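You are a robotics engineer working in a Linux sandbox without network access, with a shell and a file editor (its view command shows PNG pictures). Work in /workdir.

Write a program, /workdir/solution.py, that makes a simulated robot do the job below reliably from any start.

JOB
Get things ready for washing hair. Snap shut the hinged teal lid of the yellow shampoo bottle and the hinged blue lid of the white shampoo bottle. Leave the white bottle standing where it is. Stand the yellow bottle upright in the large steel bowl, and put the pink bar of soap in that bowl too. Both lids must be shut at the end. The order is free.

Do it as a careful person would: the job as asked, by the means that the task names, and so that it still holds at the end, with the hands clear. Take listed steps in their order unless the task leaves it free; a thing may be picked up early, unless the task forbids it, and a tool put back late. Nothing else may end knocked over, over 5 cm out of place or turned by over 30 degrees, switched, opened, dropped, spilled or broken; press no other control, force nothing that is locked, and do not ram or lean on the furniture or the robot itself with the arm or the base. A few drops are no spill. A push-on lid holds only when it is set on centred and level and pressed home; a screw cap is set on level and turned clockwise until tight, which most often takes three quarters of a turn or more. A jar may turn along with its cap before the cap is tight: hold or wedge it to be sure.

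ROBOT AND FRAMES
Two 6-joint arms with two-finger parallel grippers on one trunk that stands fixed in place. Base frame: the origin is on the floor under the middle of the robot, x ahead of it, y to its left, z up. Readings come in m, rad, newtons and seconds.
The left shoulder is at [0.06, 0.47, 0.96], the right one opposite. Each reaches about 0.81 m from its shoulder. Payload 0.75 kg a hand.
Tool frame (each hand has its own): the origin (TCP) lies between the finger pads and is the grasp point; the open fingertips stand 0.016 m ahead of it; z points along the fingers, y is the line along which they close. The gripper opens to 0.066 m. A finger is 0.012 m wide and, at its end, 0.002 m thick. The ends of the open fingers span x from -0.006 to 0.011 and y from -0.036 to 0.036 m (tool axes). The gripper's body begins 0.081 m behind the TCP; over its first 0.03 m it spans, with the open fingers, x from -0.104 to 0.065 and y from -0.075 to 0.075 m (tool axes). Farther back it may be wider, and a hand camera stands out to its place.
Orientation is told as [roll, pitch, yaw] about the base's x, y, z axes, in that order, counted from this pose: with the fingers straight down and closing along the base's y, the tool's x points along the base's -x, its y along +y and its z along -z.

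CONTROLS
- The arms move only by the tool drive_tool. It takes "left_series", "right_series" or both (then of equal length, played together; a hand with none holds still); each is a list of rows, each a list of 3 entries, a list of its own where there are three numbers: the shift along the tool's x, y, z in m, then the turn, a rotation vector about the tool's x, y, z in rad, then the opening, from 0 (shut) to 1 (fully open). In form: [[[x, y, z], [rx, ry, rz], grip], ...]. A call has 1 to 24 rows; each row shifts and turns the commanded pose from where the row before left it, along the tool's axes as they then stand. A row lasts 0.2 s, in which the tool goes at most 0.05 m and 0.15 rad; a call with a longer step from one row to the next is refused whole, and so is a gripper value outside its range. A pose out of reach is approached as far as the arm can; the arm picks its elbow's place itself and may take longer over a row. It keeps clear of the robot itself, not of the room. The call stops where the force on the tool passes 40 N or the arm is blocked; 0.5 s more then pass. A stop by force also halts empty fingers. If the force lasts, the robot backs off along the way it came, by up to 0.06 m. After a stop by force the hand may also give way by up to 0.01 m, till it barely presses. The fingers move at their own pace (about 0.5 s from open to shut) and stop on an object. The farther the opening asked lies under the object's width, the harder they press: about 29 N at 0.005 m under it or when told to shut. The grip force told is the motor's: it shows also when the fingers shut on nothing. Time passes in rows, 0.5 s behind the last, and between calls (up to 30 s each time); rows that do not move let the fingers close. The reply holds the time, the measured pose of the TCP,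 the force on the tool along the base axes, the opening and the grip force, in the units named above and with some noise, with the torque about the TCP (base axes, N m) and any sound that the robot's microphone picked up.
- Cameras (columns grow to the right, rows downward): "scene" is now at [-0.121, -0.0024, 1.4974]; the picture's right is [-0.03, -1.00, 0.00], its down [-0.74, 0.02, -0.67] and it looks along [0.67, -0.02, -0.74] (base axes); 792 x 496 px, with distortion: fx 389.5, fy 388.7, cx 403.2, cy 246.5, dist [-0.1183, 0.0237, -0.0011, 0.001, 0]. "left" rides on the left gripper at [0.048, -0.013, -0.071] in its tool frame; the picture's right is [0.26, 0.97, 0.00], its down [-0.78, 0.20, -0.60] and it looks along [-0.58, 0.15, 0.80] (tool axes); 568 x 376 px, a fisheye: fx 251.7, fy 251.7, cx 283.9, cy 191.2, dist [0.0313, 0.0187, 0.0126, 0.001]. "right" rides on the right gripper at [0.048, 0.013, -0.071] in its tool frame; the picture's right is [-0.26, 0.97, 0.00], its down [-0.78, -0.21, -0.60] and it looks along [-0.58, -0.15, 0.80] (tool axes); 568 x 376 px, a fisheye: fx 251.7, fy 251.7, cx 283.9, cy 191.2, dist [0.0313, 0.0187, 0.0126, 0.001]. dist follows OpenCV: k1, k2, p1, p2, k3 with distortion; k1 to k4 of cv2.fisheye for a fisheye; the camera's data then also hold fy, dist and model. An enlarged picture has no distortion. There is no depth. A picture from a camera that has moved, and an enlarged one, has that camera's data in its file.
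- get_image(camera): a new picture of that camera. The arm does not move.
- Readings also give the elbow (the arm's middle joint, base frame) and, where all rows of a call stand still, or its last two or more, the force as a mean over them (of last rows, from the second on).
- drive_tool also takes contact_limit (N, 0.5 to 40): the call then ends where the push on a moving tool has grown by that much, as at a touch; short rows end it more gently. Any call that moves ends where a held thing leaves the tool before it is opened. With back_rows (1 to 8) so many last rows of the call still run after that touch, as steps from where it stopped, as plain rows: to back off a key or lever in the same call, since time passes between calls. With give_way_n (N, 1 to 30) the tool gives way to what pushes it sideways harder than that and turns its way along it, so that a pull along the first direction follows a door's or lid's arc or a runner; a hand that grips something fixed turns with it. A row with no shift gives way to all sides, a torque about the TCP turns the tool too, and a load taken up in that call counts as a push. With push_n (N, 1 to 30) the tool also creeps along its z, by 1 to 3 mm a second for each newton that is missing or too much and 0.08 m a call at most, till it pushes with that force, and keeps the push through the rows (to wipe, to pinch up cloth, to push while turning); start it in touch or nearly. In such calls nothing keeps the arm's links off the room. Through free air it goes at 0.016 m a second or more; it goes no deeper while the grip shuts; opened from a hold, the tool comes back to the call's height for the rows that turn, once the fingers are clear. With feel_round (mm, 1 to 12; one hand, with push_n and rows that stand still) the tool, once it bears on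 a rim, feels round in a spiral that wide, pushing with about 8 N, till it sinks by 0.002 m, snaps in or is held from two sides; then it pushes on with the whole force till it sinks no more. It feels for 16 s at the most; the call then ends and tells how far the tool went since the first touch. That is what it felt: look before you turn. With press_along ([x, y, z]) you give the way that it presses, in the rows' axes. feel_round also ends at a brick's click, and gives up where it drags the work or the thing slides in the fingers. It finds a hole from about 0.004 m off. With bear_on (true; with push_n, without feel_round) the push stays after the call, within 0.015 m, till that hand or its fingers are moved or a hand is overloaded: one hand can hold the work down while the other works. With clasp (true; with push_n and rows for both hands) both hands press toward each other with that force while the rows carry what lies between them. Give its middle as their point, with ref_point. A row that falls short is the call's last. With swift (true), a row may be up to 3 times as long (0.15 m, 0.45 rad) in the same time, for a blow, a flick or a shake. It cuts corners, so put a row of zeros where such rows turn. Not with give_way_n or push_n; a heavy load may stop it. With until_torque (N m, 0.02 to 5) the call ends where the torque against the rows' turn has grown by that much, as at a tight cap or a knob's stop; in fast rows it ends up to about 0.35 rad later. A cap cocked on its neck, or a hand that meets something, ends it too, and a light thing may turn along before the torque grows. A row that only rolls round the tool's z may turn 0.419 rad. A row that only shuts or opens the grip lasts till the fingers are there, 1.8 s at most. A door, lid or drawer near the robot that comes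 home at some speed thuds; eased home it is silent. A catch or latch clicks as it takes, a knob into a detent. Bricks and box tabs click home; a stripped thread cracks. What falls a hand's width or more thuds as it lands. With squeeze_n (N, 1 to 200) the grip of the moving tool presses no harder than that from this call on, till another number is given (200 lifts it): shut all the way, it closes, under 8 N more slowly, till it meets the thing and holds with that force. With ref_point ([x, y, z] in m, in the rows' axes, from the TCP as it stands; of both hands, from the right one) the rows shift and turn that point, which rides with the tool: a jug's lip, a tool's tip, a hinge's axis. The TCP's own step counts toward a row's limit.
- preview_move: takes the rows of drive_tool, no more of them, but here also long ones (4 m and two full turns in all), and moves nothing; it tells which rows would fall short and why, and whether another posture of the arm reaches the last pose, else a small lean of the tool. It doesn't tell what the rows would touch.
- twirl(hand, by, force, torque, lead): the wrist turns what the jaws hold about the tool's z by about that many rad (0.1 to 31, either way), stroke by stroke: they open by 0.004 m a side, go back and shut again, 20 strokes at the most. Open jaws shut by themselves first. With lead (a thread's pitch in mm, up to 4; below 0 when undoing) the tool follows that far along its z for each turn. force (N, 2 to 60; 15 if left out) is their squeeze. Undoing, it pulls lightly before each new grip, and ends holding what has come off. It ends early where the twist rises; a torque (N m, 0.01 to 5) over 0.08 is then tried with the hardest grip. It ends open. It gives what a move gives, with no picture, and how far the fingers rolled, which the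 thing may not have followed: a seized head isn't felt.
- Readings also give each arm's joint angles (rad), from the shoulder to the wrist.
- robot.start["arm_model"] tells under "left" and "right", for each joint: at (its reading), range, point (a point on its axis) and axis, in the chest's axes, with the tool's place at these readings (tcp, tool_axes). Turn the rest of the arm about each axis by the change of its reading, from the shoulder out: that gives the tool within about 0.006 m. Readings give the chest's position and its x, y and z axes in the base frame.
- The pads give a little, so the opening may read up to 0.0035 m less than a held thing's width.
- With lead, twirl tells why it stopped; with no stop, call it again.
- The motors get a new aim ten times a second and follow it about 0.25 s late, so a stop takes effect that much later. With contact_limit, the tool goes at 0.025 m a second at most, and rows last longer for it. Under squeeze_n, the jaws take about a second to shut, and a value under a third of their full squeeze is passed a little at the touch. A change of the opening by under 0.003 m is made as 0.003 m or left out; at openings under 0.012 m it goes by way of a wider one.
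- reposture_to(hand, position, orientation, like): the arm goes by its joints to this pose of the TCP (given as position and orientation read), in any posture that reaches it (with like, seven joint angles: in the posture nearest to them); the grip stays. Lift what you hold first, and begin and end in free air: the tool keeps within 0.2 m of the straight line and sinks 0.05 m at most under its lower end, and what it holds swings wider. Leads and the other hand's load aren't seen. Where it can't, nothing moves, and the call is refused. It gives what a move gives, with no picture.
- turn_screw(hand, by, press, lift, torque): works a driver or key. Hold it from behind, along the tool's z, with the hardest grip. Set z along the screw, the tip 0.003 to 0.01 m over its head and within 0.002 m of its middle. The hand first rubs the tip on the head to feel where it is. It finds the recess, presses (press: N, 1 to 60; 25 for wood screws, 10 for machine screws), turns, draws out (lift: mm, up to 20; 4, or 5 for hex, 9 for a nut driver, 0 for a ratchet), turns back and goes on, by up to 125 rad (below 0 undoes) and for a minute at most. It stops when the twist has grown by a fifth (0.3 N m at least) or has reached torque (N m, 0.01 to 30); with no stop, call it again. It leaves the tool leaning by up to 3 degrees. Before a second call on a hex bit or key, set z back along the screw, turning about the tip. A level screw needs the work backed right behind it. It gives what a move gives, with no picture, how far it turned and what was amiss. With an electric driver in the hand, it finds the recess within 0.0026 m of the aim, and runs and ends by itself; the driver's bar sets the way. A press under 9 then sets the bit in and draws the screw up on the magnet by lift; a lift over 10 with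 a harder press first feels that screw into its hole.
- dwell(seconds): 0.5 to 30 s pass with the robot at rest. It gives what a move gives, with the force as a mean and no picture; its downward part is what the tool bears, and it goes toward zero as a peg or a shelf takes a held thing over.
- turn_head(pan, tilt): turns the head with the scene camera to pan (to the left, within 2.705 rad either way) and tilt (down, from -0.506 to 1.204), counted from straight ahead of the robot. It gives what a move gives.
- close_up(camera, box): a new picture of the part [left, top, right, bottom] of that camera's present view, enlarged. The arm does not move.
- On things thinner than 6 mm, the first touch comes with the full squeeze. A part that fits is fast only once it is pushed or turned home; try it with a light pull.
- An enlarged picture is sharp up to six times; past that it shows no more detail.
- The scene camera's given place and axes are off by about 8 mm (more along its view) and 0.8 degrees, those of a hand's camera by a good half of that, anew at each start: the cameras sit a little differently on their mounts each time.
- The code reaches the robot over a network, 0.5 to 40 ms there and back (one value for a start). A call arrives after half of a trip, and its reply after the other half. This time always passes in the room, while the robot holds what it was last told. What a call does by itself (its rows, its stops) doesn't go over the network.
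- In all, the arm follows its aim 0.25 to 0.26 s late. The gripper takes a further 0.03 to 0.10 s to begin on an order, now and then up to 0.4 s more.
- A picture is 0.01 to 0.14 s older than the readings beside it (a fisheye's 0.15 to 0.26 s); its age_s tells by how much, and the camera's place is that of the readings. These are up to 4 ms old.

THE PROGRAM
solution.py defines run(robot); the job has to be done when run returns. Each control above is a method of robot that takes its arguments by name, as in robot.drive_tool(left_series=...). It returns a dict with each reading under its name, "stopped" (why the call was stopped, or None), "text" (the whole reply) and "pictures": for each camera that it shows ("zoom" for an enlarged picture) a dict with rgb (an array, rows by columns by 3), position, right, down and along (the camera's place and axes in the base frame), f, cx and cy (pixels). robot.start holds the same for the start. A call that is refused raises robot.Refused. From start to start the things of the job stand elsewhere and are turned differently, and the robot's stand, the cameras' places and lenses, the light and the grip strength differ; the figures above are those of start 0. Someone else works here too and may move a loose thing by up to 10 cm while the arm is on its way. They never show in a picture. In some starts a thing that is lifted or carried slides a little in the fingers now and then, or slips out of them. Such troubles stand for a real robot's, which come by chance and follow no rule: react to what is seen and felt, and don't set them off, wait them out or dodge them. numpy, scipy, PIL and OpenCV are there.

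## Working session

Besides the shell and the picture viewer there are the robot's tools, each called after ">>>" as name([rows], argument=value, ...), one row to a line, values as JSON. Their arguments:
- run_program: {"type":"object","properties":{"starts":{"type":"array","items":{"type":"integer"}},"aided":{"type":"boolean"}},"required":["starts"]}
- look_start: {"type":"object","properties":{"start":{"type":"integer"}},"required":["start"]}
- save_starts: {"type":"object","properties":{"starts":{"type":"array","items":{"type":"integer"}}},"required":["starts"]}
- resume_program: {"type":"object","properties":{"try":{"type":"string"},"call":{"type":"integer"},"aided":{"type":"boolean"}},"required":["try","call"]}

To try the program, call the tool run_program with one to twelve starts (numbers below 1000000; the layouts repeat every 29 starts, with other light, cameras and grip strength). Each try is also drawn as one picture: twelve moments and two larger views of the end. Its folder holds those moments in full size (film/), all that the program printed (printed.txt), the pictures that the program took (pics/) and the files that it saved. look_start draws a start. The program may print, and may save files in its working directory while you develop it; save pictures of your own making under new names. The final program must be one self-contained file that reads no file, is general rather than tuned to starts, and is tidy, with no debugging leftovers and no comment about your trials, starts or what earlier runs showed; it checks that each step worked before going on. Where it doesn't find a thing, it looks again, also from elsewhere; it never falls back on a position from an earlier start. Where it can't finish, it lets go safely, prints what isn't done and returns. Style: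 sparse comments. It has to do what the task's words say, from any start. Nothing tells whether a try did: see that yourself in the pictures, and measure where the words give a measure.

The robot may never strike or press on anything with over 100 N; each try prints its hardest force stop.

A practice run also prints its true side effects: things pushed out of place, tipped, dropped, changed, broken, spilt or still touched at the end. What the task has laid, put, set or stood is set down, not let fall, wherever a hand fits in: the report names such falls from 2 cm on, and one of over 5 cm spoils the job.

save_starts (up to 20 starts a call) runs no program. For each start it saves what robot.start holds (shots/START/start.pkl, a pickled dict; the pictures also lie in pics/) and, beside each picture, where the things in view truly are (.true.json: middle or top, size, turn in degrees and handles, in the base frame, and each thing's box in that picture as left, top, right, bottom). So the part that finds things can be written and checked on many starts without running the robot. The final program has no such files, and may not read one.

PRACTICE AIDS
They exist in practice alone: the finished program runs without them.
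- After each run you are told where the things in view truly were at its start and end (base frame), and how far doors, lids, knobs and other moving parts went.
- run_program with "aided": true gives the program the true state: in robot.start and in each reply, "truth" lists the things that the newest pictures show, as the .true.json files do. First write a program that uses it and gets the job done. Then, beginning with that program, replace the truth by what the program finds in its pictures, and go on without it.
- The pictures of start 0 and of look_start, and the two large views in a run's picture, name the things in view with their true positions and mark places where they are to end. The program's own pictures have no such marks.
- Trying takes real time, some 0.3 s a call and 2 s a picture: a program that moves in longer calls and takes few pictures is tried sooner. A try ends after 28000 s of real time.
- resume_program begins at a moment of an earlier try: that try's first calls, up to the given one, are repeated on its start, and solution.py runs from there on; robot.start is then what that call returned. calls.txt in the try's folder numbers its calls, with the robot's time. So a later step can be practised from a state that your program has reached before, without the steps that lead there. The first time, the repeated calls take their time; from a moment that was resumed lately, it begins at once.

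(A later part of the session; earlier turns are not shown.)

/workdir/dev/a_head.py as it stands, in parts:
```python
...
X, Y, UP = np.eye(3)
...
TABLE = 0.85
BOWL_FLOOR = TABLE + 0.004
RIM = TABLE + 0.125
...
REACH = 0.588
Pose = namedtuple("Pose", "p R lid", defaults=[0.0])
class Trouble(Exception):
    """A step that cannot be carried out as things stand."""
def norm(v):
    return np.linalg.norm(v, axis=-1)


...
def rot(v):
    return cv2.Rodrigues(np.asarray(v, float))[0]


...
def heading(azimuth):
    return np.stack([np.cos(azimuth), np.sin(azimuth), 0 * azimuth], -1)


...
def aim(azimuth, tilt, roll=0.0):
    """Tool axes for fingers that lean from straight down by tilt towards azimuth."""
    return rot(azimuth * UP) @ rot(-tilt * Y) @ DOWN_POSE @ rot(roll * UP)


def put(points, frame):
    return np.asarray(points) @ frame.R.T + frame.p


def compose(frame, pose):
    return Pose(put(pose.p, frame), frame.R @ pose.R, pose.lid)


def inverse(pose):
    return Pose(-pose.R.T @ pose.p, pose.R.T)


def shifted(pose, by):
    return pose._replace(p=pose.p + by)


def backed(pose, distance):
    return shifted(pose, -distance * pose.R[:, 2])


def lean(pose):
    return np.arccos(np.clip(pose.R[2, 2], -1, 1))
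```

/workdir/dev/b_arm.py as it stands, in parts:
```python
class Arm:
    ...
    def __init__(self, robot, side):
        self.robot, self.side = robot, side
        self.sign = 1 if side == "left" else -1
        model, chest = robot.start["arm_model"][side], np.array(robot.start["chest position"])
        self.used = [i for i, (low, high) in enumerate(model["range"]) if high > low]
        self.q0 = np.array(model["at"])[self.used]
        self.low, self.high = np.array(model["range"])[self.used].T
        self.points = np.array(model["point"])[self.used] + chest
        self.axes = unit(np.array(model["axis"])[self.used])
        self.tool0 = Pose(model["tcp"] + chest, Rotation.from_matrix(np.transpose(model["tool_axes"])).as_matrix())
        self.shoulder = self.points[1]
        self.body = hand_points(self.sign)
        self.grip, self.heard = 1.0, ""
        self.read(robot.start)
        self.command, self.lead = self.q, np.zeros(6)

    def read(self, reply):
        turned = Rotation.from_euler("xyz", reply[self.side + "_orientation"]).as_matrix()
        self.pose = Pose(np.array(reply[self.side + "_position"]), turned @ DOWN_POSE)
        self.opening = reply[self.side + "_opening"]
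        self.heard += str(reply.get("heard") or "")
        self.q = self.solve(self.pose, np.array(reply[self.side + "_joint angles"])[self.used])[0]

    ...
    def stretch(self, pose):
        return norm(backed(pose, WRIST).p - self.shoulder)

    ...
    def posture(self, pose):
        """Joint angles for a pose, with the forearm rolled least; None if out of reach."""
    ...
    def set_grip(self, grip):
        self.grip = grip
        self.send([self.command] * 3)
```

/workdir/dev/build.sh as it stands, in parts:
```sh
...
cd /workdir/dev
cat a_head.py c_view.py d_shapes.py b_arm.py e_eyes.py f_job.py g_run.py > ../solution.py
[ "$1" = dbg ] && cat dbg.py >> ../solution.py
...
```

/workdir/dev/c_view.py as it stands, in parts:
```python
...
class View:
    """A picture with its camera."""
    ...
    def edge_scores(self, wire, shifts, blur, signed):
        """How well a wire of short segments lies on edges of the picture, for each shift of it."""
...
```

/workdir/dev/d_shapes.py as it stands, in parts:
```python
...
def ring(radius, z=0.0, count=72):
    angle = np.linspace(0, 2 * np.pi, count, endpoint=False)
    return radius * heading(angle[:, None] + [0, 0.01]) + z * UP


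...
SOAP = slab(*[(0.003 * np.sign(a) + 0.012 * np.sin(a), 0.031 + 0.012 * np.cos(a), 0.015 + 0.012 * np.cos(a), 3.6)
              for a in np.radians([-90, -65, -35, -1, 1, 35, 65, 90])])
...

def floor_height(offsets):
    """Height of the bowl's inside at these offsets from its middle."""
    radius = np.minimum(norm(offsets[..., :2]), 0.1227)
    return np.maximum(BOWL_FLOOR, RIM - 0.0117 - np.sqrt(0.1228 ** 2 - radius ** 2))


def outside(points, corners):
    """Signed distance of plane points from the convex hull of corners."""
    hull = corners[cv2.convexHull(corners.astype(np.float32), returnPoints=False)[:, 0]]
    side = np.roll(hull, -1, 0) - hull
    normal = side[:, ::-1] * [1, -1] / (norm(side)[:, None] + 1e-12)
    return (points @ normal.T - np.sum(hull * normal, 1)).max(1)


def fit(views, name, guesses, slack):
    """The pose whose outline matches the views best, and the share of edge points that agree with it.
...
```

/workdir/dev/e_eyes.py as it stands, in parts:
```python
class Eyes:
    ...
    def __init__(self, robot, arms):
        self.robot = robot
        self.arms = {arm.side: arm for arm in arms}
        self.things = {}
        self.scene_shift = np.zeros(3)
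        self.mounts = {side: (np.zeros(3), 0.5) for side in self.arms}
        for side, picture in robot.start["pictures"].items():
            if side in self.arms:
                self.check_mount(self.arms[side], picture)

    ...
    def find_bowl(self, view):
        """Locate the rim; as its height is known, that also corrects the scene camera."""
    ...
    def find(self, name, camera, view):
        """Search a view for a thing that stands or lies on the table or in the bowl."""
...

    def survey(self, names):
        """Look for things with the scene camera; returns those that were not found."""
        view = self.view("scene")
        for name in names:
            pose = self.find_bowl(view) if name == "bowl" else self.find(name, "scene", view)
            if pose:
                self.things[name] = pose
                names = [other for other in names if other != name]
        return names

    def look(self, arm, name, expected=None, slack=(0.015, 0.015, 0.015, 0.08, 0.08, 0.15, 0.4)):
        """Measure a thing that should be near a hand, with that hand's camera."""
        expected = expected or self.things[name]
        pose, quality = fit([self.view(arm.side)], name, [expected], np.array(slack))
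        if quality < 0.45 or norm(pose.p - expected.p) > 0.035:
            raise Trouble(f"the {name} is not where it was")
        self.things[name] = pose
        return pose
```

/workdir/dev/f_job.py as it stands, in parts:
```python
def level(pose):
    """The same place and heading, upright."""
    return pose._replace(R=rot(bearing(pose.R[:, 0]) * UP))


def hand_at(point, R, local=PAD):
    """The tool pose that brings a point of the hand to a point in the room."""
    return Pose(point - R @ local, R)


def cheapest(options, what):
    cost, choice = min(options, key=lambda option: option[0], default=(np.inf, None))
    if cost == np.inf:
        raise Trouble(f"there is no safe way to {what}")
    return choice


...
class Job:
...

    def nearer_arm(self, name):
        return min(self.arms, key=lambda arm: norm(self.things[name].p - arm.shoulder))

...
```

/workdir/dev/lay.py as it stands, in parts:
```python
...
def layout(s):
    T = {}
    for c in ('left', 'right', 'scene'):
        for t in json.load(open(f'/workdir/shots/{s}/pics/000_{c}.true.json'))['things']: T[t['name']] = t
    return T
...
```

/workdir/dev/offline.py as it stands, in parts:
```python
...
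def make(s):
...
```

>>> run_program(starts=[0], aided=true)

```text
start 0: the program ran to its end; ended at 78 s after 59 calls; force stops 0; side effects: none; picture: runs/014_start0/film.png
truly, at the start (base frame, m): shampoo bottle flip lid middle [0.552, -0.24, 1.066], turned to 100.0 degrees (shut 0.0, open 150.0); junior shampoo bottle flip lid middle [0.493, 0.345, 1.064], turned to 110.0 degrees (shut 0.0, open 150.0); junior shampoo bottle middle [0.516, 0.323, 0.947], turned 46.0 degrees; steel mixing bowl middle [0.521, -0.005, 0.912], turned 83.0 degrees; bar of soap middle [0.481, 0.228, 0.865], turned -165.0 degrees; shampoo bottle middle [0.58, -0.24, 0.947], turned 90.0 degrees
truly, at the end (base frame, m): shampoo bottle flip lid middle [0.58, -0.24, 1.05], turned to -0.0 degrees (shut 0.0, open 150.0); junior shampoo bottle flip lid middle [0.516, 0.323, 1.05], turned to -0.0 degrees (shut 0.0, open 150.0); junior shampoo bottle middle [0.516, 0.323, 0.947], turned 46.0 degrees; steel mixing bowl middle [0.521, -0.005, 0.912], turned 83.0 degrees; bar of soap middle [0.481, 0.228, 0.865], turned -165.0 degrees
truly, parts that move: shampoo bottle flip lid turns from 0 (shut) to 150 (open) degrees: 100 at the start, 0 to 100 on the way, -0 at the end; junior shampoo bottle flip lid turns from 0 (shut) to 150 (open) degrees: 110 at the start, -0 to 110 on the way, -0 at the end; right table drawer slides from 0 (shut) to 320 (open) mm: 0 at the start, 0 to 0 on the way, 0 at the end; left bulb wall of the blue bottle slides from 0 (shut) to 4 (open) mm: -0 at the start, -0 to -0 on the way, -0 at the end; right bulb wall of the blue bottle slides from 0 (shut) to 4 (open) mm: -0 at the start, -0 to -0 on the way, -0 at the end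; left table drawer slides from 0 (shut) to 320 (open) mm: 0 at the start, 0 to 0 on the way, 0 at the end; left bulb wall of the serum bottle slides from 0 (shut) to 4 (open) mm: -0 at the start, -0 to -0 on the way, -0 at the end
[]
[]
```

```bash
cd /workdir; cat runs/014_start0/log.txt | cut -c1-260
```

```text
  #2 l t=6.3 to [0.25 0.52 1.2 ] err [ 0.  3. -2.] 1.1d F [11.  1. 13.] q [ 1.51  0.02  2.06 -0.28] dq 0.03 op 0.0659 s[0.481, 0.228, 0.865] y-165 t0 y[0.516, 0.323, 0.947] y46 t0 ylid 110.0 wlid 100.0 b[0.521, -0.005, 0.912] y83 t0
  #3 r t=8.2 to [ 0.25 -0.52  1.2 ] err [-2.1  0.3  0.6] 0.5d F [ 2.  1. -7.] q [ 1.5   0.01  2.06 -0.26] dq 0.01 op 0.0659 s[0.481, 0.228, 0.865] y-165 t0 y[0.516, 0.323, 0.947] y46 t0 ylid 110.0 wlid 100.0 b[0.521, -0.005, 0.912] y83 t0
> find_bowl
< find_bowl 1.7s Pose(p=array([ 0.496, -0.017,  0.975]), R=array([[1., 0., 0.],       [0., 1., 0.],       [0., 0., 1.]]), lid=0.0)
  fit1 white bottle q=1.00 p [ 0.553 -0.251  1.046] yaw -0 up [0.4 0.2] lid 100 moved [6.2 3.1 0.4] | err [-27.2 -10.6   1.4] -0.2d lid 100.0 0.3s
  fit2 yellow bottle q=0.76 p [0.492 0.311 1.044] yaw -48 up [0.5 0.4] lid 111 moved [14.5 -1.4 -1.6] | err [-24.3 -11.3  -0.6] -4.1d lid 110.0 0.4s
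  fit3 soap q=0.98 p [0.451 0.214 0.871] yaw 13 up [ 0.2 -3. ] lid 0 moved [2.2 0.1 3.6] | err [-30.1 -14.2   5.6] -2.3d lid 0 0.0s
> shut white bottle 0
> sweep white bottle
> plan_sweep white bottle
< plan_sweep 0.2s (np.float64(0.06983414613086825), np.float64(0.9599310885968813))
  #10 r t=15.5 to [ 0.43  -0.288  1.112] err [ 0.2 -0.6 -3.9] 0.8d F [1. 0. 5.] q [ 2.   -0.77  0.74  0.97] dq 0.01 op 0.0659 s[0.481, 0.228, 0.865] y-165 t0 y[0.516, 0.323, 0.947] y46 t0 ylid 110.0 wlid 100.0 b[0.521, -0.005, 0.912] y83 t0
  fit4 white bottle q=0.97 p [ 0.574 -0.23   1.05 ] yaw 2 up [-0.1 -1. ] lid 99 moved [20.9 20.9  3.7] | err [-6.3 10.3  5.1] 2.2d lid 100.0 0.0s
  #12 r t=17.6 to [ 0.487 -0.267  1.089] err [ 1.5 -1.4 -0.3] 0.7d F [-11.  -6.  -3.] q [ 1.86 -0.82  0.65  1.04] dq 0.02 op 0.0659 s[0.481, 0.228, 0.865] y-165 t0 y[0.516, 0.323, 0.947] y46 t0 ylid 110.0 wlid 100.0 b[0.521, -0.005, 0.912] y83 t0
  fit5 white bottle q=0.99 p [ 0.574 -0.232  1.049] yaw 2 up [-0.9 -0.8] lid 93 moved [-0.1 -1.9 -1.3] | err [-6.4  8.4  3.8] 2.3d lid 100.0 0.0s
  #14 r t=18.8 to [ 0.508 -0.268  1.074] err [-0.9  0.7  0.6] 0.5d F [-12.  -5.  -4.] q [ 1.84 -0.8   0.59  1.02] dq 0.02 op 0.0659 s[0.481, 0.228, 0.865] y-165 t0 y[0.516, 0.323, 0.947] y46 t0 ylid 110.0 wlid 100.0 b[0.521, -0.005, 0.912] y83 t0
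  #15 r t=22.0 to [ 0.57  -0.265  1.083] err [0.1 0.7 0.1] 0.3d F [-14.  -7.  -4.] q [ 1.6  -0.67  0.6   0.83] dq 0.01 op 0.0659 s[0.481, 0.228, 0.865] y-165 t0 y[0.516, 0.323, 0.947] y46 t0 ylid 110.0 wlid 14.5 b[0.521, -0.005, 0.912] y83 t0
  #16 r t=23.3 to [ 0.549 -0.266  1.127] err [-0.2  1.9 -1.9] 0.2d F [ 2.  0. -8.] q [ 1.55 -0.6   0.72  0.75] dq 0.01 op 0.0659 s[0.481, 0.228, 0.865] y-165 t0 y[0.516, 0.323, 0.947] y46 t0 ylid 110.0 wlid 14.5 b[0.521, -0.005, 0.912] y83 t0
> press white bottle 0.035
> plan_press white bottle
< plan_press 0.0s [[-0.761 -0.421  0.494] [-0.353  0.907  0.229] [-0.545  0.    -0.839]]
  #17 r t=27.1 to [ 0.577 -0.232  1.128] err [ 0.6 -2.4  2.7] 0.2d F [-20. -10. -12.] q [ 0.88  0.01  1.28 -0.01] dq 0.01 op 0.0659 s[0.481, 0.228, 0.865] y-165 t0 y[0.516, 0.323, 0.947] y46 t0 ylid 110.0 wlid 14.5 b[0.521, -0.005, 0.912] y83 t0
  fit6 white bottle q=1.00 p [ 0.58  -0.235  1.05 ] yaw -0 up [-1.8 -0.9] lid 13 moved [ 6.8 -3.5  0.8] | err [-0.6  4.9  4.6] -0.4d lid 14.5 0.0s
  #19 r t=29.0 to [ 0.584 -0.236  1.101] err [ 0.7  0.9 -3.1] 0.3d F [23. 12.  9.] q [ 0.99  0.01  1.18 -0.02] dq 0.01 op 0.0 s[0.481, 0.228, 0.865] y-165 t0 y[0.516, 0.323, 0.947] y46 t0 ylid 110.0 wlid 14.5 b[0.521, -0.005, 0.912] y83 t0
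  #20 r t=29.9 to [ 0.584 -0.236  1.101] err [-0.4 -1.5 -1. ] 0.7d F [22. 10.  7.] q [ 1.    0.    1.18 -0.01] dq 0.01 op 0.0 s[0.481, 0.228, 0.865] y-165 t0 y[0.516, 0.323, 0.947] y46 t0 ylid 110.0 wlid 14.5 b[0.521, -0.005, 0.912] y83 t0
  fit7 white bottle q=1.00 p [ 0.579 -0.237  1.05 ] yaw -1 up [-0.6 -1.1] lid 15 moved [-1.5 -1.4  0.4] | err [-2.2  3.5  5. ] -0.7d lid 14.5 0.0s
  #22 r t=31.6 to [ 0.592 -0.237  1.085] err [-0.4  0.6  3.1] 0.7d F [1. 1. 7.] q [ 1.02  0.03  1.13 -0.04] dq 0.01 op 0.0 s[0.481, 0.228, 0.865] y-165 t0 y[0.516, 0.323, 0.947] y46 t0 ylid 110.0 wlid 14.5 b[0.521, -0.005, 0.912] y83 t0
  #23 nudge [ 592.  -237.  1082.3] [3. 2. 7.] s[0.481, 0.228, 0.865] y-165 t0 y[0.516, 0.323, 0.947] y46 t0 ylid 110.0 wlid 7.4 b[0.521, -0.005, 0.912] y83 t0
  #24 nudge [ 593.9 -236.9 1080.4] [ 8.  4. 13.] s[0.481, 0.228, 0.865] y-165 t0 y[0.516, 0.323, 0.947] y46 t0 ylid 110.0 wlid 4.5 b[0.521, -0.005, 0.912] y83 t0
  #25 nudge [ 594.9 -236.9 1079.8] [16.  8. 18.] s[0.481, 0.228, 0.865] y-165 t0 y[0.516, 0.323, 0.947] y46 t0 ylid 110.0 wtilt 1 wlid 3.9 b[0.521, -0.005, 0.912] y83 t0
  #26 nudge [ 593.2 -237.4 1079.7] [14.  7. 18.] s[0.481, 0.228, 0.865] y-165 t0 y[0.516, 0.323, 0.947] y46 t0 ylid 110.0 wlid 3.8 b[0.521, -0.005, 0.912] y83 t0
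  #27 nudge [ 592.4 -237.4 1079.4] [15.  6. 21.] s[0.481, 0.228, 0.865] y-165 t0 y[0.516, 0.323, 0.947] y46 t0 ylid 110.0 wlid 3.6 b[0.521, -0.005, 0.912] y83 t0
  #28 nudge [ 592.5 -237.5 1079.3] [13.  6. 22.] s[0.481, 0.228, 0.865] y-165 t0 y[0.516, 0.323, 0.947] y46 t0 ylid 110.0 wlid 3.5 b[0.521, -0.005, 0.912] y83 t0
  #29 nudge [ 592.1 -237.6 1079.2] [14.  7. 23.] s[0.481, 0.228, 0.865] y-165 t0 y[0.516, 0.323, 0.947] y46 t0 ylid 110.0 wlid 3.4 b[0.521, -0.005, 0.912] y83 t0
  #30 nudge [ 592.1 -237.7 1079.1] [14.  5. 24.] s[0.481, 0.228, 0.865] y-165 t0 y[0.516, 0.323, 0.947] y46 t0 ylid 110.0 wlid 3.2 b[0.521, -0.005, 0.912] y83 t0
  !! call 31 None click [3.2, 0.9, 1.8] [15.2, 6.0, 25.0]
  #31 nudge [ 592.6 -237.6 1077.2] [15.  6. 25.] s[0.481, 0.228, 0.865] y-165 t0 y[0.516, 0.323, 0.947] y46 t0 ylid 110.0 wlid 0.0 b[0.521, -0.005, 0.912] y83 t0
  #32 r t=40.2 to [ 0.583 -0.237  1.129] err [-0.4  0.8  2.3] 0.8d F [-20.  -9. -13.] q [ 0.87  0.01  1.28 -0.03] dq 0.01 op 0.0 s[0.481, 0.228, 0.865] y-165 t0 y[0.516, 0.323, 0.947] y46 t0 ylid 110.0 wlid -0.0 b[0.521, -0.005, 0.912] y83 t0
  #34 r t=45.7 to [ 0.25 -0.52  1.2 ] err [-1.2 -2.7 -1.2] 0.6d F [10. -1.  9.] q [ 1.51  0.01  2.05 -0.28] dq 0.02 op 0.0659 s[0.481, 0.228, 0.865] y-165 t0 y[0.516, 0.323, 0.947] y46 t0 ylid 110.0 wlid -0.0 b[0.521, -0.005, 0.912] y83 t0
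> shut yellow bottle 0
> sweep yellow bottle
> plan_sweep yellow bottle
< plan_sweep 0.3s (np.float64(-0.8762881009316141), np.float64(1.1519173063162575))
  #35 l t=50.2 to [0.429 0.434 1.095] err [ 0.9  0.5 -2. ] 0.5d F [2. 1. 8.] q [ 2.11  1.22  1.18 -1.75] dq 0.01 op 0.0659 s[0.481, 0.228, 0.865] y-165 t0 y[0.516, 0.323, 0.947] y46 t0 ylid 110.0 wlid -0.0 b[0.521, -0.005, 0.912] y83 t0
  fit8 yellow bottle q=0.91 p [0.507 0.308 1.028] yaw -49 up [-0.4 -3.8] lid 107 moved [ 15.   -3.1 -16. ] | err [ -9.3 -14.3 -16.6] -4.5d lid 110.0 0.0s
  #37 l t=52.2 to [0.471 0.4   1.061] err [-2.5 -0.9 -0.5] 0.2d F [-14.  -2.  -2.] q [ 2.1   1.32  1.   -1.83] dq 0.01 op 0.0659 s[0.481, 0.228, 0.865] y-165 t0 y[0.516, 0.323, 0.947] y46 t0 ylid 110.0 wlid -0.0 b[0.521, -0.005, 0.912] y83 t0
  fit9 yellow bottle q=0.84 p [0.508 0.308 1.032] yaw -48 up [-0.3 -4.4] lid 107 moved [ 0.9 -0.3  3.5] | err [ -8.4 -14.6 -13.1] -4.2d lid 110.0 0.0s
  #39 l t=53.5 to [0.487 0.382 1.054] err [ 0.1 -0.7 -0.2] 0.2d F [-14.  -0.  -2.] q [ 2.06  1.35  0.94 -1.83] dq 0.00 op 0.0659 s[0.481, 0.228, 0.865] y-165 t0 y[0.516, 0.323, 0.947] y46 t0 ylid 110.0 wlid -0.0 b[0.521, -0.005, 0.912] y83 t0
  #40 l t=56.7 to [0.528 0.335 1.063] err [-0.4 -0.3  0.2] 0.2d F [-14.   2.  -1.] q [ 1.91  1.35  0.82 -1.73] dq 0.00 op 0.0659 s[0.481, 0.228, 0.865] y-165 t0 y[0.516, 0.323, 0.947] y46 t0 ylid 4.8 wlid -0.0 b[0.521, -0.005, 0.912] y83 t0
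  #41 l t=58.0 to [0.513 0.352 1.104] err [-0.2 -0.1 -0.6] 0.1d F [  0.  -2. -10.] q [ 1.87  1.24  0.9  -1.59] dq 0.00 op 0.0659 s[0.481, 0.228, 0.865] y-165 t0 y[0.516, 0.323, 0.947] y46 t0 ylid 4.8 wlid -0.0 b[0.521, -0.005, 0.912] y83 t0
> press yellow bottle 0.035
> plan_press yellow bottle
< plan_press 0.0s [[-0.852  0.341  0.397] [ 0.309  0.94  -0.144] [-0.423  0.    -0.906]]
  #42 l t=62.4 to [0.512 0.304 1.111] err [0.4 0.5 2.9] 0.3d F [-15.   6.  -9.] q [ 1.27 -0.01  1.29  0.01] dq 0.01 op 0.0659 s[0.481, 0.228, 0.865] y-165 t0 y[0.516, 0.323, 0.947] y46 t0 ylid 4.8 wlid -0.0 b[0.521, -0.005, 0.912] y83 t0
  fit10 yellow bottle q=0.74 p [0.518 0.329 1.042] yaw -51 up [-0.6 -4.1] lid 8 moved [10.2 21.   9.7] | err [ 1.8  6.4 -3.4] -6.5d lid 4.8 0.1s
  #44 l t=64.3 to [0.522 0.324 1.093] err [ 0.5 -1.5 -2.1] 0.4d F [-4. -1.  2.] q [ 1.35  0.03  1.21 -0.06] dq 0.01 op 0.0 s[0.481, 0.228, 0.865] y-165 t0 y[0.516, 0.323, 0.947] y46 t0 ylid 4.8 wlid -0.0 b[0.521, -0.005, 0.912] y83 t0
  #45 l t=65.5 to [0.522 0.324 1.093] err [ 0.1  1.3 -2.1] 0.4d F [-17.   4. -11.] q [ 1.35  0.02  1.22 -0.05] dq 0.00 op 0.0 s[0.481, 0.228, 0.865] y-165 t0 y[0.516, 0.323, 0.947] y46 t0 ylid 4.8 wlid -0.0 b[0.521, -0.005, 0.912] y83 t0
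  #46 l t=66.6 to [0.522 0.324 1.093] err [ 0.2 -0.6  0.5] 0.4d F [-15.   6. -10.] q [ 1.34  0.01  1.22 -0.05] dq 0.01 op 0.0 s[0.481, 0.228, 0.865] y-165 t0 y[0.516, 0.323, 0.947] y46 t0 ylid 4.8 wlid -0.0 b[0.521, -0.005, 0.912] y83 t0
  fit11 yellow bottle q=0.72 p [0.516 0.327 1.04 ] yaw -50 up [ 0.5 -4.4] lid 8 moved [-1.4 -1.4 -1.7] | err [ 0.3  5.  -5.2] -5.4d lid 4.8 0.0s
  #48 l t=68.5 to [0.527 0.316 1.075] err [-0.3  0.5  2.5] 0.7d F [ 2. -1.  7.] q [ 1.38  0.02  1.16 -0.05] dq 0.01 op 0.0 s[0.481, 0.228, 0.865] y-165 t0 y[0.516, 0.323, 0.947] y46 t0 ylid 4.8 wlid -0.0 b[0.521, -0.005, 0.912] y83 t0
  #49 nudge [ 526.7  316.4 1074.1] [ 4. -0.  8.] s[0.481, 0.228, 0.865] y-165 t0 y[0.516, 0.323, 0.947] y46 t0 ylid 4.8 wlid -0.0 b[0.521, -0.005, 0.912] y83 t0
  #50 nudge [ 527.9  315.7 1072. ] [ 9. -2. 12.] s[0.481, 0.228, 0.865] y-165 t0 y[0.517, 0.323, 0.947] y46 t0 ylid 3.6 wlid -0.0 b[0.521, -0.005, 0.912] y83 t0
  !! call 51 None click [14.3, -3.9, 17.5] [4.5, -0.5, 2.5]
  #51 nudge [ 528.9  314.3 1070. ] [14. -4. 18.] s[0.481, 0.228, 0.865] y-165 t0 y[0.517, 0.322, 0.947] y46 t1 ylid -0.0 wlid -0.0 b[0.521, -0.005, 0.912] y83 t0
  #52 l t=72.5 to [0.521 0.323 1.119] err [-2.   1.3  3.1] 0.9d F [-3.  0. -9.] q [ 1.26  0.02  1.3  -0.05] dq 0.02 op 0.0 s[0.481, 0.228, 0.865] y-165 t0 y[0.516, 0.323, 0.947] y46 t0 ylid -0.0 wlid -0.0 b[0.521, -0.005, 0.912] y83 t0
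  #54 l t=77.0 to [0.25 0.52 1.2 ] err [-0.6  4.4 -2. ] 0.9d F [12.  1. 12.] q [ 1.51  0.01  2.05 -0.29] dq 0.03 op 0.0656 s[0.481, 0.228, 0.865] y-165 t0 y[0.516, 0.323, 0.947] y46 t0 ylid -0.0 wlid -0.0 b[0.521, -0.005, 0.912] y83 t0
> find_bowl
< find_bowl 1.8s Pose(p=array([ 0.497, -0.016,  0.975]), R=array([[1., 0., 0.],       [0., 1., 0.],       [0., 0., 1.]]), lid=0.0)
  fit12 white bottle q=1.00 p [ 0.55 -0.25  1.05] yaw -4 up [-0.5 -0.6] lid 2 moved [-29.2 -13.   -0.4] | err [-30.4  -9.5   4.5] -4.4d lid -0.0 0.0s
  fit13 yellow bottle q=0.76 p [0.494 0.313 1.043] yaw -47 up [1.  0.5] lid 4 moved [-22.  -14.8   3.3] | err [-21.7  -9.7  -1.9] -2.6d lid -0.0 0.1s
  fit14 soap q=0.99 p [0.449 0.213 0.874] yaw 13 up [ 0.8 -3.7] lid 0 moved [-2.2 -0.8  3.2] | err [-32.3 -14.9   8.8] -2.2d lid 0 0.0s
```

View /workdir/runs/014_start0/film.png

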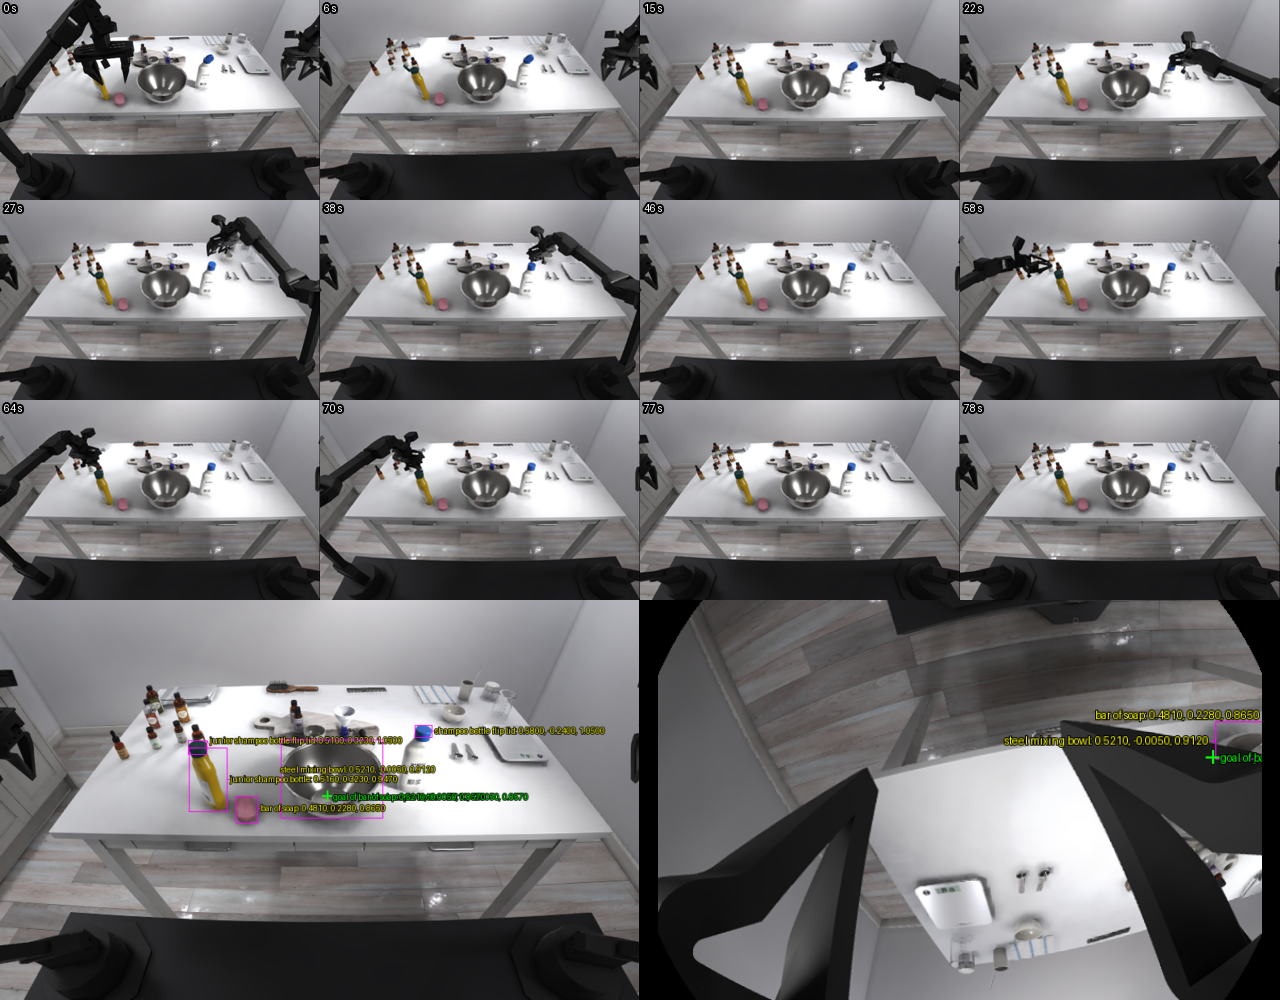

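```bash
cd /workdir/dev
cat offline.py lay.py t_plan.py; sed -n 1,30p t_fit.py; ls ../runs/014_start0 ../runs/014_start0/pics | head -50
```

```text
import sys, pickle, time, types
sys.path.insert(0, '/workdir/dev')
for f in ('a_head', 'c_view', 'd_shapes', 'b_arm', 'e_eyes', 'f_job'): exec(open(f'/workdir/dev/{f}.py').read())
from lay import layout
np.set_printoptions(precision=3, suppress=True, linewidth=220)
def make(s):
    st = pickle.load(open(f'/workdir/shots/{s}/start.pkl', 'rb')); st['pictures'] = {}
    job = Job(types.SimpleNamespace(start=st)); T = layout(s)
    Yb, S = T['junior shampoo bottle'], T['bar of soap']
    job.things.update({'bowl': Pose(np.r_[T['steel mixing bowl']['centre'][:2], RIM], np.eye(3)),
        'white bottle': Pose(np.array(T['shampoo bottle flip lid']['pivot']) + [.021, 0, -.001], np.eye(3), 1.75),
        'yellow bottle': Pose(np.r_[Yb['centre'][:2], 1.045], rot(np.radians(Yb['yaw'] - 90) * UP), 1.92),
        'soap': Pose(np.array(S['centre']), rot(np.radians(S['yaw']) * UP))})
    return job
import json, numpy as np
def layout(s):
    T = {}
    for c in ('left', 'right', 'scene'):
        for t in json.load(open(f'/workdir/shots/{s}/pics/000_{c}.true.json'))['things']: T[t['name']] = t
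    return T
if __name__ == '__main__':
  rows = []
  for s in range(29):
    T = layout(s); B = np.array(T['steel mixing bowl']['centre'][:2]); S = np.array(T['bar of soap']['centre'][:2]); Y = np.array(T['junior shampoo bottle']['centre'][:2]); W = np.array(T['shampoo bottle flip lid']['pivot'][:2]) + [.021, 0]
    l, r = np.array([.06, .47]), np.array([.06, -.47]); n = np.linalg.norm
    rows.append((n(B-l), n(B-r), s, n(S-l), n(Y-l), n(W-r), n(W-B), n(S-B), n(Y-B), n(S-Y), B[0]-(W[0]-.2)))
  for r in sorted(rows): print('Dl %.3f Dr %.3f s %2d  soap %.2f Y %.2f W %.2f | W-B %.2f S-B %.2f Y-B %.2f S-Y %.2f edge %.2f' % r)
exec(open('/workdir/dev/offline.py').read())
for s in range(29):
    job = make(s); out = []; t0 = time.time()
    for name in ('white bottle', 'yellow bottle'):
        arm = job.nearer_arm(name); b = job.things[name]
        try:
            az, tilt = job.plan_sweep(arm, name); R = job.plan_press(arm, name)
            out.append('swing %4.0f off %4.0f tilt %.0f q5 %5.2f press %.0f' % (*np.degrees([wrap(az - arm.azimuth(b.p)), wrap(az - bearing(b.R[:, 0])), tilt]), arm.posture(job.sweep_way(b, az, tilt)[0])[4], np.degrees(np.arccos(-R[2, 2]))))
        except Trouble as t: out.append(str(t))
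    print(s, ' | '.join(out), '%.1fs' % (time.time() - t0))
import pickle, sys, time
for f in ('a_head', 'c_view', 'd_shapes'): exec(open(f'dev/{f}.py').read())
np.set_printoptions(precision=4, suppress=True, linewidth=200)
s_, Cref = pickle.load(open('dev/finger.pkl', 'rb')); i = 0; out = []
for s in range(29):
    st = pickle.load(open(f'shots/{s}/start.pkl', 'rb'))
    for side in ('left', 'right'):
        v = View(st['pictures'][side]); H = Pose(np.array(st[side + '_position']), Rotation.from_euler('xyz', st[side + '_orientation']).as_matrix() @ DOWN_POSE)
        c, sc = v.align(put(FINGER_WIRE, H), .014, True); out.append(np.r_[(H.R.T @ c - Cref[i]) * 1e3, sc]); i += 1
out = np.array(out); print(out.mean(0), out.std(0), out.min(0), out.max(0)); print(out[np.argsort(-np.abs(out[:, :3]).max(1))[:4]])
for s in (2, 4, 7, 8, 20, 22):
    d = pickle.load(open(f'runs/011_start{s}/shape.pkl', 'rb')); T = d['T']; t0 = time.time()
    v = View(d['scene']); C = np.array(list(product(np.arange(.25, .8, .005), np.arange(-.4, .3, .005), [RIM])))
    sc = v.edge_scores(ring(.126), C, 1.2, False); c = C[sc.argmax()]
    sh, s2 = View(d['B']).align(RIM_WIRE + c, .012); c = c + sh; shift = (RIM - c[2]) * UP
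    print(s, 'bowl', (c + shift - T['steel mixing bowl']['centre'])[:2] * 1e3, sc.max().round(2), s2.round(2), round(time.time() - t0, 1))
    v = View(d['scene'], shift)
    for name, key, z, tn in (('white bottle', 'W', 1.045, 'shampoo bottle'), ('yellow bottle', 'Yall', 1.045, 'junior shampoo bottle'), ('soap', 'S', .865, 'bar of soap')):
        t0 = time.time(); b = v.blobs(COLOURS_OF[name][0])[:3]; p = v.at_height(b[0][0], z + .005)[0]; p[2] = z
        n = 4 if name == 'soap' else 8
        pose, q = fit([View(d[key], shift)], name, [Pose(p, rot(k * np.pi / 4 * UP), 1.83) for k in range(n)], np.array([.03, .03, .003, .015, .015, 1, .1]))
        tr = T.get(tn) or dict(centre=np.array(T['shampoo bottle flip lid']['pivot']) + [.021, 0, 0], yaw=90)
        print('   ', name, [a for _, a in b], (pose.p - np.r_[tr['centre'][:2], z]) * 1e3, np.degrees(wrap(bearing(pose.R[:, 0]) - np.radians(tr['yaw'] - 90 * (name != 'soap')), np.pi * (1 + (name != 'soap')))).round(1), np.degrees(pose.lid).round(), q.round(2), round(time.time() - t0, 1))
../runs/014_start0:
calls.txt
film
film.png
fit01.jpg
fit02.jpg
fit03.jpg
fit04.jpg
fit05.jpg
fit06.jpg
fit07.jpg
fit08.jpg
fit09.jpg
fit10.jpg
fit11.jpg
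fit12.jpg
fit13.jpg
fit14.jpg
log.txt
pics
printed.txt
solution.py

../runs/014_start0/pics:
000_left.json
000_left.png
000_right.json
000_right.png
000_scene.json
000_scene.png
006_scene.json
006_scene.png
007_zoom.json
007_zoom.png
008_zoom.json
008_zoom.png
009_zoom.json
009_zoom.png
010_zoom.json
010_zoom.png
013_right.json
013_right.png
015_right.json
015_right.png
022_right.json
022_right.png
025_right.json
025_right.png
043_left.json
043_left.png
```

```bash
cd /workdir/dev; cat > t_scene.py <<'E'
exec(open('/workdir/dev/offline.py').read())
out=[]
for s in range(0,29):
    st = pickle.load(open(f'/workdir/shots/{s}/start.pkl', 'rb')); T = layout(s)
    v = View(st['pictures']['scene']); c = np.r_[T['steel mixing bowl']['centre'][:2], RIM]
    C = c + np.array(list(product(np.arange(-.06, .06, .004), np.arange(-.06, .06, .004), [0])))
    sc = v.edge_scores(ring(.126), C, 1.2, False); e=(C[sc.argmax()]-c)[:2]*1e3; out.append(e)
    print(s, e.round(), sc.max().round(2), np.round(st['head pan, tilt'],2) if 'head pan, tilt' in st else '', end=' | ')
print(np.std(out,0), np.mean(out,0))
E
python t_scene.py
```

```text
0 [-20. -12.] 0.88 [-0.03  0.83] | 1 [ 0. 12.] 0.83 [-0.03  0.75] | 2 [4. 0.] 0.9 [-0.01  0.81] | 3 [-8. 12.] 0.85 [0.27 0.84] | 4 [ 8. -4.] 0.89 [-0.08  0.84] | 5 [ 8. -8.] 0.85 [-0.3   0.77] | 6 [-8. -4.] 0.78 [0.12 0.82] | 7 [12.  4.] 0.95 [0.07 0.67] | 8 [ -8. -12.] 0.8 [0.1 0.6] | 9 [12.  4.] 0.9 [0.13 0.82] | 10 [  4. -12.] 0.88 [-0.09  0.86] | 11 [16. -4.] 0.9 [-0.01  0.73] | 12 [16. -8.] 0.97 [-0.07  0.76] | 13 [-8. -4.] 0.89 [0.12 0.61] | 14 [ 4. -4.] 0.81 [0.04 0.86] | 15 [-4.  4.] 0.86 [-0.24  0.71] | 16 [4. 4.] 0.93 [0.1  0.75] | 17 [ 8. -8.] 0.81 [-0.04  0.75] | 18 [-28.   0.] 0.68 [0.07 0.74] | 19 [-16.   8.] 0.84 [-0.13  0.7 ] | 20 [-8.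  4.] 0.75 [-0.19  0.79] | 21 [  4. -16.] 0.78 [-0.03  0.57] | 22 [-4.  0.] 0.79 [0.05 0.57] | 23 [4. 4.] 0.87 [0.11 0.67] | 24 [  0. -52.] 0.56 [0.22 0.78] | 25 [16. -4.] 0.97 [-0.05  0.73] | 26 [ 8. -4.] 0.95 [0.03 0.71] | 27 [-4.  0.] 0.85 [-0.1   0.74] | 28 [ 8. 16.] 0.83 [-0.2   0.67] | [10.613 11.972] [ 0.69  -2.897]
```

```bash
cd /workdir/dev; python - <<'E'
s=open('d_shapes.py').read()
old=s[s.index("def floor_height"):s.index("def outside")]
new='''def rise_needed(points, bowl, margin=0.0):
    """How far points must be raised to keep that margin over the bowl."""
    radius = norm((points - bowl.p)[..., :2]) + margin
    inside = np.maximum(BOWL_FLOOR, RIM - 0.0117 - np.sqrt(np.maximum(0.1228 ** 2 - radius ** 2, 0)))
    ground = np.select([radius < 0.1228, radius < 0.14 + 2 * margin], [inside, RIM], TABLE)
    return np.max(ground + bowl.p[2] - RIM + margin - points[..., 2], axis=-1)


'''
s=s.replace(old,new)
open('d_shapes.py','w').write(s)

s=open('e_eyes.py').read()
s=s.replace("""        self.scene_shift = np.zeros(3)
""","""        self.scene_shift, self.trust = np.zeros(3), 1.0
        self.seen_near = {}
""")
old=s[s.index("    def survey"):]
new='''    def survey(self, names):
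        """Look for things with the scene camera; returns those that were not found."""
        view = self.view("scene")
        found = {name: self.find_bowl(view) if name == "bowl" else self.find(name, "scene", view) for name in names}
        found = {name: pose for name, pose in found.items() if pose}
        for name in self.seen_near.keys() & found.keys():
            error = (self.seen_near[name].p - found[name].p) * [1, 1, 0]
            if norm(error) < 0.05 * self.trust:
                self.scene_shift = self.scene_shift + self.trust * error
                found = {other: shifted(pose, self.trust * error) for other, pose in found.items()}
                self.trust = 0.5
        self.seen_near.clear()
        self.things.update(found)
        return [name for name in names if name not in found]

    def measure(self, arm, name, expected, slack=(0.015, 0.015, 0.015, 0.08, 0.08, 0.15, 0.4)):
        """The pose of a thing near a hand, by that hand's camera."""
        pose, quality = fit([self.view(arm.side)], name, [expected], np.array(slack))
        if quality < 0.45:
            raise Trouble(f"the {arm.side} hand does not see the {name}")
        return pose

    def look(self, arm, name):
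        """Renew the pose of a thing that a hand is approaching."""
        expected = self.things[name]
        pose = self.things[name] = self.seen_near[name] = self.measure(arm, name, expected)
        if norm((pose.p - expected.p)[:2]) > 0.04:
            raise Trouble(f"the {name} is not where it was")
        return pose


'''
s=s.replace(old,new)
open('e_eyes.py','w').write(s)

s=open('f_job.py').read().rstrip()+'\n'
s+='''
    # Holding things

    def grasp(self, arm, name, width):
        """Shut the fingers on a thing; returns nothing unless they stop at about its width."""
        self.eyes.seen_near.pop(name, None)
        arm.set_grip(0.0)
        if abs(arm.opening - width) > 0.006:
            arm.set_grip(1.0)
            raise Trouble(f"the {arm.side} hand missed the {name}")
        arm.holds = name

    def in_hand(self, arm, expected):
        """The held thing's pose in the tool frame."""
        if arm.opening < 0.025:
            arm.holds = None
            raise Trouble(f"the {arm.side} hand has lost its load")
        seen = self.eyes.measure(arm, arm.holds, compose(arm.pose, expected), (0.008, 0.008, 0.008, 0.15, 0.15, 0.15, 0.01))
        return compose(inverse(arm.pose), seen)

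    def release(self, arm):
        arm.set_grip(1.0)
        arm.holds = None

    # The soap

    @staticmethod
    def soap_grasp(tilt, back):
        """The tool's pose in the soap's frame."""
        return hand_at(np.array([-back, 0, 0.008 * np.cos(tilt)]), aim(0, tilt))

    def plan_lay(self, arm, held):
        """The pose that brings the held soap lowest into the bowl, and its cost."""
        bowl, options = self.things["bowl"], []
        for tilt, swing in product(np.radians(np.arange(10, 61, 5)), np.radians([0, -15, 15])):
            azimuth = arm.azimuth(bowl.p) + swing
            R = aim(azimuth, tilt)
            slope = lean(Pose(0, R @ held.R))
            slope = min(slope, np.pi - slope)
            for ahead in np.arange(-0.03, 0.031, 0.01):
                hand = hand_at(bowl.p + ahead * heading(azimuth), R, held.p)
                touch = rise_needed(put(SOAP, compose(hand, held)), bowl)
                clear = rise_needed(put(arm.body[arm.body[:, 2] < -0.03], hand), bowl, 0.009)
                hand = shifted(hand, max(touch - 0.003, clear) * UP)
                if arm.stretch(hand) < REACH and arm.stretch(self.over_rim(arm, hand, held)) < REACH:
                    drop = RIM + max(touch, clear) - BOWL_FLOOR - 0.015
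                    options.append((50 * drop + 50 * max(0, clear - touch + 0.008) + 0.3 * slope + 0.3 * abs(swing), hand))
        return min(options, key=lambda option: option[0], default=(np.inf, None))

    def over_rim(self, arm, hand, held):
        """The pose above the bowl from which the hand goes in."""
        rise = self.things["bowl"].p[2] + 0.03 - put(SOAP, compose(hand, held))[:, 2].min()
        return shifted(hand, rise * UP - 0.055 * heading(arm.azimuth(hand.p)))

    def plan_soap(self, arm):
        """The grasp, and the arm that is to lay the soap down."""
        soap, room, options = level(self.things["soap"]), self.room("soap"), []
        for tilt, back in product(np.radians([0, 15, 30, 45]), (0, 0.019)):
            grasp = self.soap_grasp(tilt, back)
            layers = [(self.plan_lay(arm, inverse(grasp))[0], arm)]
            if back:
                layers.append((self.plan_lay(self.other(arm), inverse(grasp))[0] + 0.7, self.other(arm)))
            lay_cost, layer = min(layers, key=lambda option: option[0])
            for turn, roll in product((0, np.pi), (0,)):
                choice = compose(Pose(0, rot(turn * UP)), grasp)
                hand = compose(soap, choice)
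                cost = room.cost(arm, [backed(hand, 0.08), hand], 0.008)
                options.append((cost + lay_cost + 0.2 * bool(back), (choice, layer)))
        return cheapest(options, "take the soap")
'''
s=s.replace('''    def nearer_arm''','''    def other(self, arm):
        return self.right if arm is self.left else self.left

    def nearer_arm''')
open('f_job.py','w').write(s)
s=open('b_arm.py').read()
s=s.replace('self.grip, self.heard = 1.0, ""','self.grip, self.holds, self.heard = 1.0, None, ""')
open('b_arm.py','w').write(s)
E
cat > t_soap.py <<'E'
exec(open('/workdir/dev/offline.py').read())
rows=[]
for s in range(29):
    job = make(s); t0 = time.time(); bowl = job.things['bowl']
    for n in ('white bottle','yellow bottle'): job.things[n]=job.things[n]._replace(lid=0)
    D=[norm((bowl.p-a.shoulder)[:2]) for a in job.arms]
    try:
        g, layer = job.plan_soap(job.left); held = inverse(g)
        c, hand = job.plan_lay(layer, held); sp = compose(hand, held)
        gap = -rise_needed(put(SOAP, sp), bowl)
        q = job.left.posture(compose(level(job.things['soap']), g))
        rows.append((D[0], f'{s:2d} D {D[0]:.3f} {D[1]:.3f} t1 {np.degrees(np.arccos(-g.R[2,2])):.0f} back {norm(g.p[:2])*1e3:.0f} q {np.round(q[3:],1)} {layer.side} cost {c:.2f} t2 {np.degrees(np.arccos(-hand.R[2,2])):.0f} drop {(sp.p[2]-.869)*1e3:.0f} gap {gap*1e3:.0f} r {norm((sp.p-bowl.p)[:2])*1e3:.0f} slope {np.degrees(lean(sp)):.0f} {time.time()-t0:.1f}s'))
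    except Trouble as t: rows.append((D[0], f'{s} D {D} {t}'))
for r in sorted(rows): print(r[1])
E
python t_soap.py
```

```text
 7 D 0.614 0.667 t1 30 back 3 q [-0.8  0.6  1.5] left cost 0.00 t2 30 drop -3 gap -3 r 10 slope 0 0.7s
26 D 0.621 0.635 t1 30 back 16 q [-0.2  0.4  0.3] left cost 0.16 t2 25 drop -0 gap -3 r 20 slope 5 0.6s
 8 D 0.623 0.694 t1 15 back 3 q [ 0.3  0.8 -1.1] left cost 0.00 t2 15 drop -3 gap -3 r 10 slope 0 0.6s
19 D 0.630 0.711 t1 30 back 3 q [ 0.7  0.7 -1.5] left cost 0.00 t2 30 drop -3 gap -3 r 10 slope 0 0.6s
23 D 0.633 0.617 t1 15 back 3 q [ 0.3  1.1 -2. ] left cost 0.00 t2 15 drop -3 gap -3 r 10 slope 0 0.6s
17 D 0.644 0.692 t1 30 back 3 q [ 0.5  0.4 -0.8] left cost 0.00 t2 30 drop -3 gap -3 r 10 slope 0 0.6s
 2 D 0.647 0.542 t1 30 back 3 q [ 0.7  0.8 -1.8] left cost 0.00 t2 30 drop -3 gap -3 r 10 slope 0 0.6s
16 D 0.657 0.532 t1 30 back 3 q [ 0.7  0.9 -1.8] left cost 0.00 t2 30 drop -3 gap -3 r 10 slope 0 0.6s
14 D 0.658 0.658 t1 30 back 3 q [-0.6  0.8  1.2] left cost 0.00 t2 30 drop -3 gap -3 r 10 slope 0 0.5s
15 D 0.658 0.658 t1 30 back 3 q [ 0.6  1.2 -1.9] left cost 0.00 t2 30 drop -3 gap -3 r 10 slope 0 0.6s
12 D 0.658 0.573 t1 15 back 3 q [ 0.2  1.1 -1. ] left cost 0.31 t2 25 drop 2 gap -3 r 0 slope 10 0.6s
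 0 D 0.662 0.655 t1 30 back 3 q [-0.6  0.8  1.4] left cost 0.00 t2 30 drop -3 gap -3 r 10 slope 0 0.6s
20 D 0.662 0.458 t1 15 back 3 q [ 0.3  0.9 -1.1] left cost 0.31 t2 25 drop 2 gap -3 r 0 slope 10 0.6s
24 D [np.float64(0.6626546687377974), np.float64(0.6306752016688146)] there is no safe way to take the soap
 6 D 0.671 0.658 t1 30 back 3 q [ 0.5  0.4 -0.8] left cost 0.16 t2 35 drop -0 gap -3 r 20 slope 5 0.6s
10 D 0.672 0.583 t1 30 back 3 q [ 0.2  0.4 -0.3] left cost 0.16 t2 35 drop -0 gap -3 r 20 slope 5 0.6s
11 D 0.675 0.569 t1 30 back 3 q [-0.5  0.4  0.8] left cost 0.16 t2 35 drop -0 gap -3 r 20 slope 5 0.6s
 3 D 0.676 0.618 t1 30 back 3 q [ 0.1  0.4 -0.1] left cost 0.31 t2 40 drop 2 gap -3 r 30 slope 10 0.6s
 9 D 0.680 0.639 t1 45 back 2 q [-1.1  0.7  1.8] left cost 0.36 t2 40 drop -0 gap -3 r 20 slope 5 0.5s
27 D 0.696 0.614 t1 15 back 16 q [-0.3  1.1  1.5] right cost 0.00 t2 15 drop -3 gap -3 r 0 slope 0 0.6s
25 D 0.706 0.639 t1 15 back 16 q [ 0.3  1.1 -1.3] right cost 0.00 t2 15 drop -3 gap -3 r 0 slope 0 0.6s
 1 D 0.710 0.605 t1 30 back 16 q [ 0.6  0.5 -1.2] right cost 0.16 t2 25 drop -0 gap -3 r 20 slope 5 0.6s
13 D 0.728 0.583 t1 15 back 16 q [-0.3  1.2  1.7] right cost 0.00 t2 15 drop -3 gap -3 r 0 slope 0 0.6s
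21 D 0.728 0.661 t1 30 back 16 q [-0.6  0.8  1.3] right cost 0.24 t2 30 drop 2 gap -3 r 30 slope 0 0.5s
18 D 0.729 0.706 t1 45 back 17 q [-0.8  1.3  2.2] right cost 5.16 t2 45 drop 50 gap 45 r 30 slope 0 0.6s
28 D [np.float64(0.7319513781666102), np.float64(0.637059510563966)] there is no safe way to take the soap
 4 D 0.737 0.606 t1 15 back 16 q [ 0.3  1.1 -1.3] right cost 0.00 t2 15 drop -3 gap -3 r 0 slope 0 0.6s
 5 D 0.737 0.416 t1 15 back 16 q [-0.1  0.7  0.3] right cost 0.00 t2 15 drop -3 gap -3 r 0 slope 0 0.6s
22 D 0.758 0.623 t1 0 back 16 q [-0.   1.3 -1.3] right cost 0.31 t2 10 drop 2 gap -3 r 0 slope 10 0.5s
```

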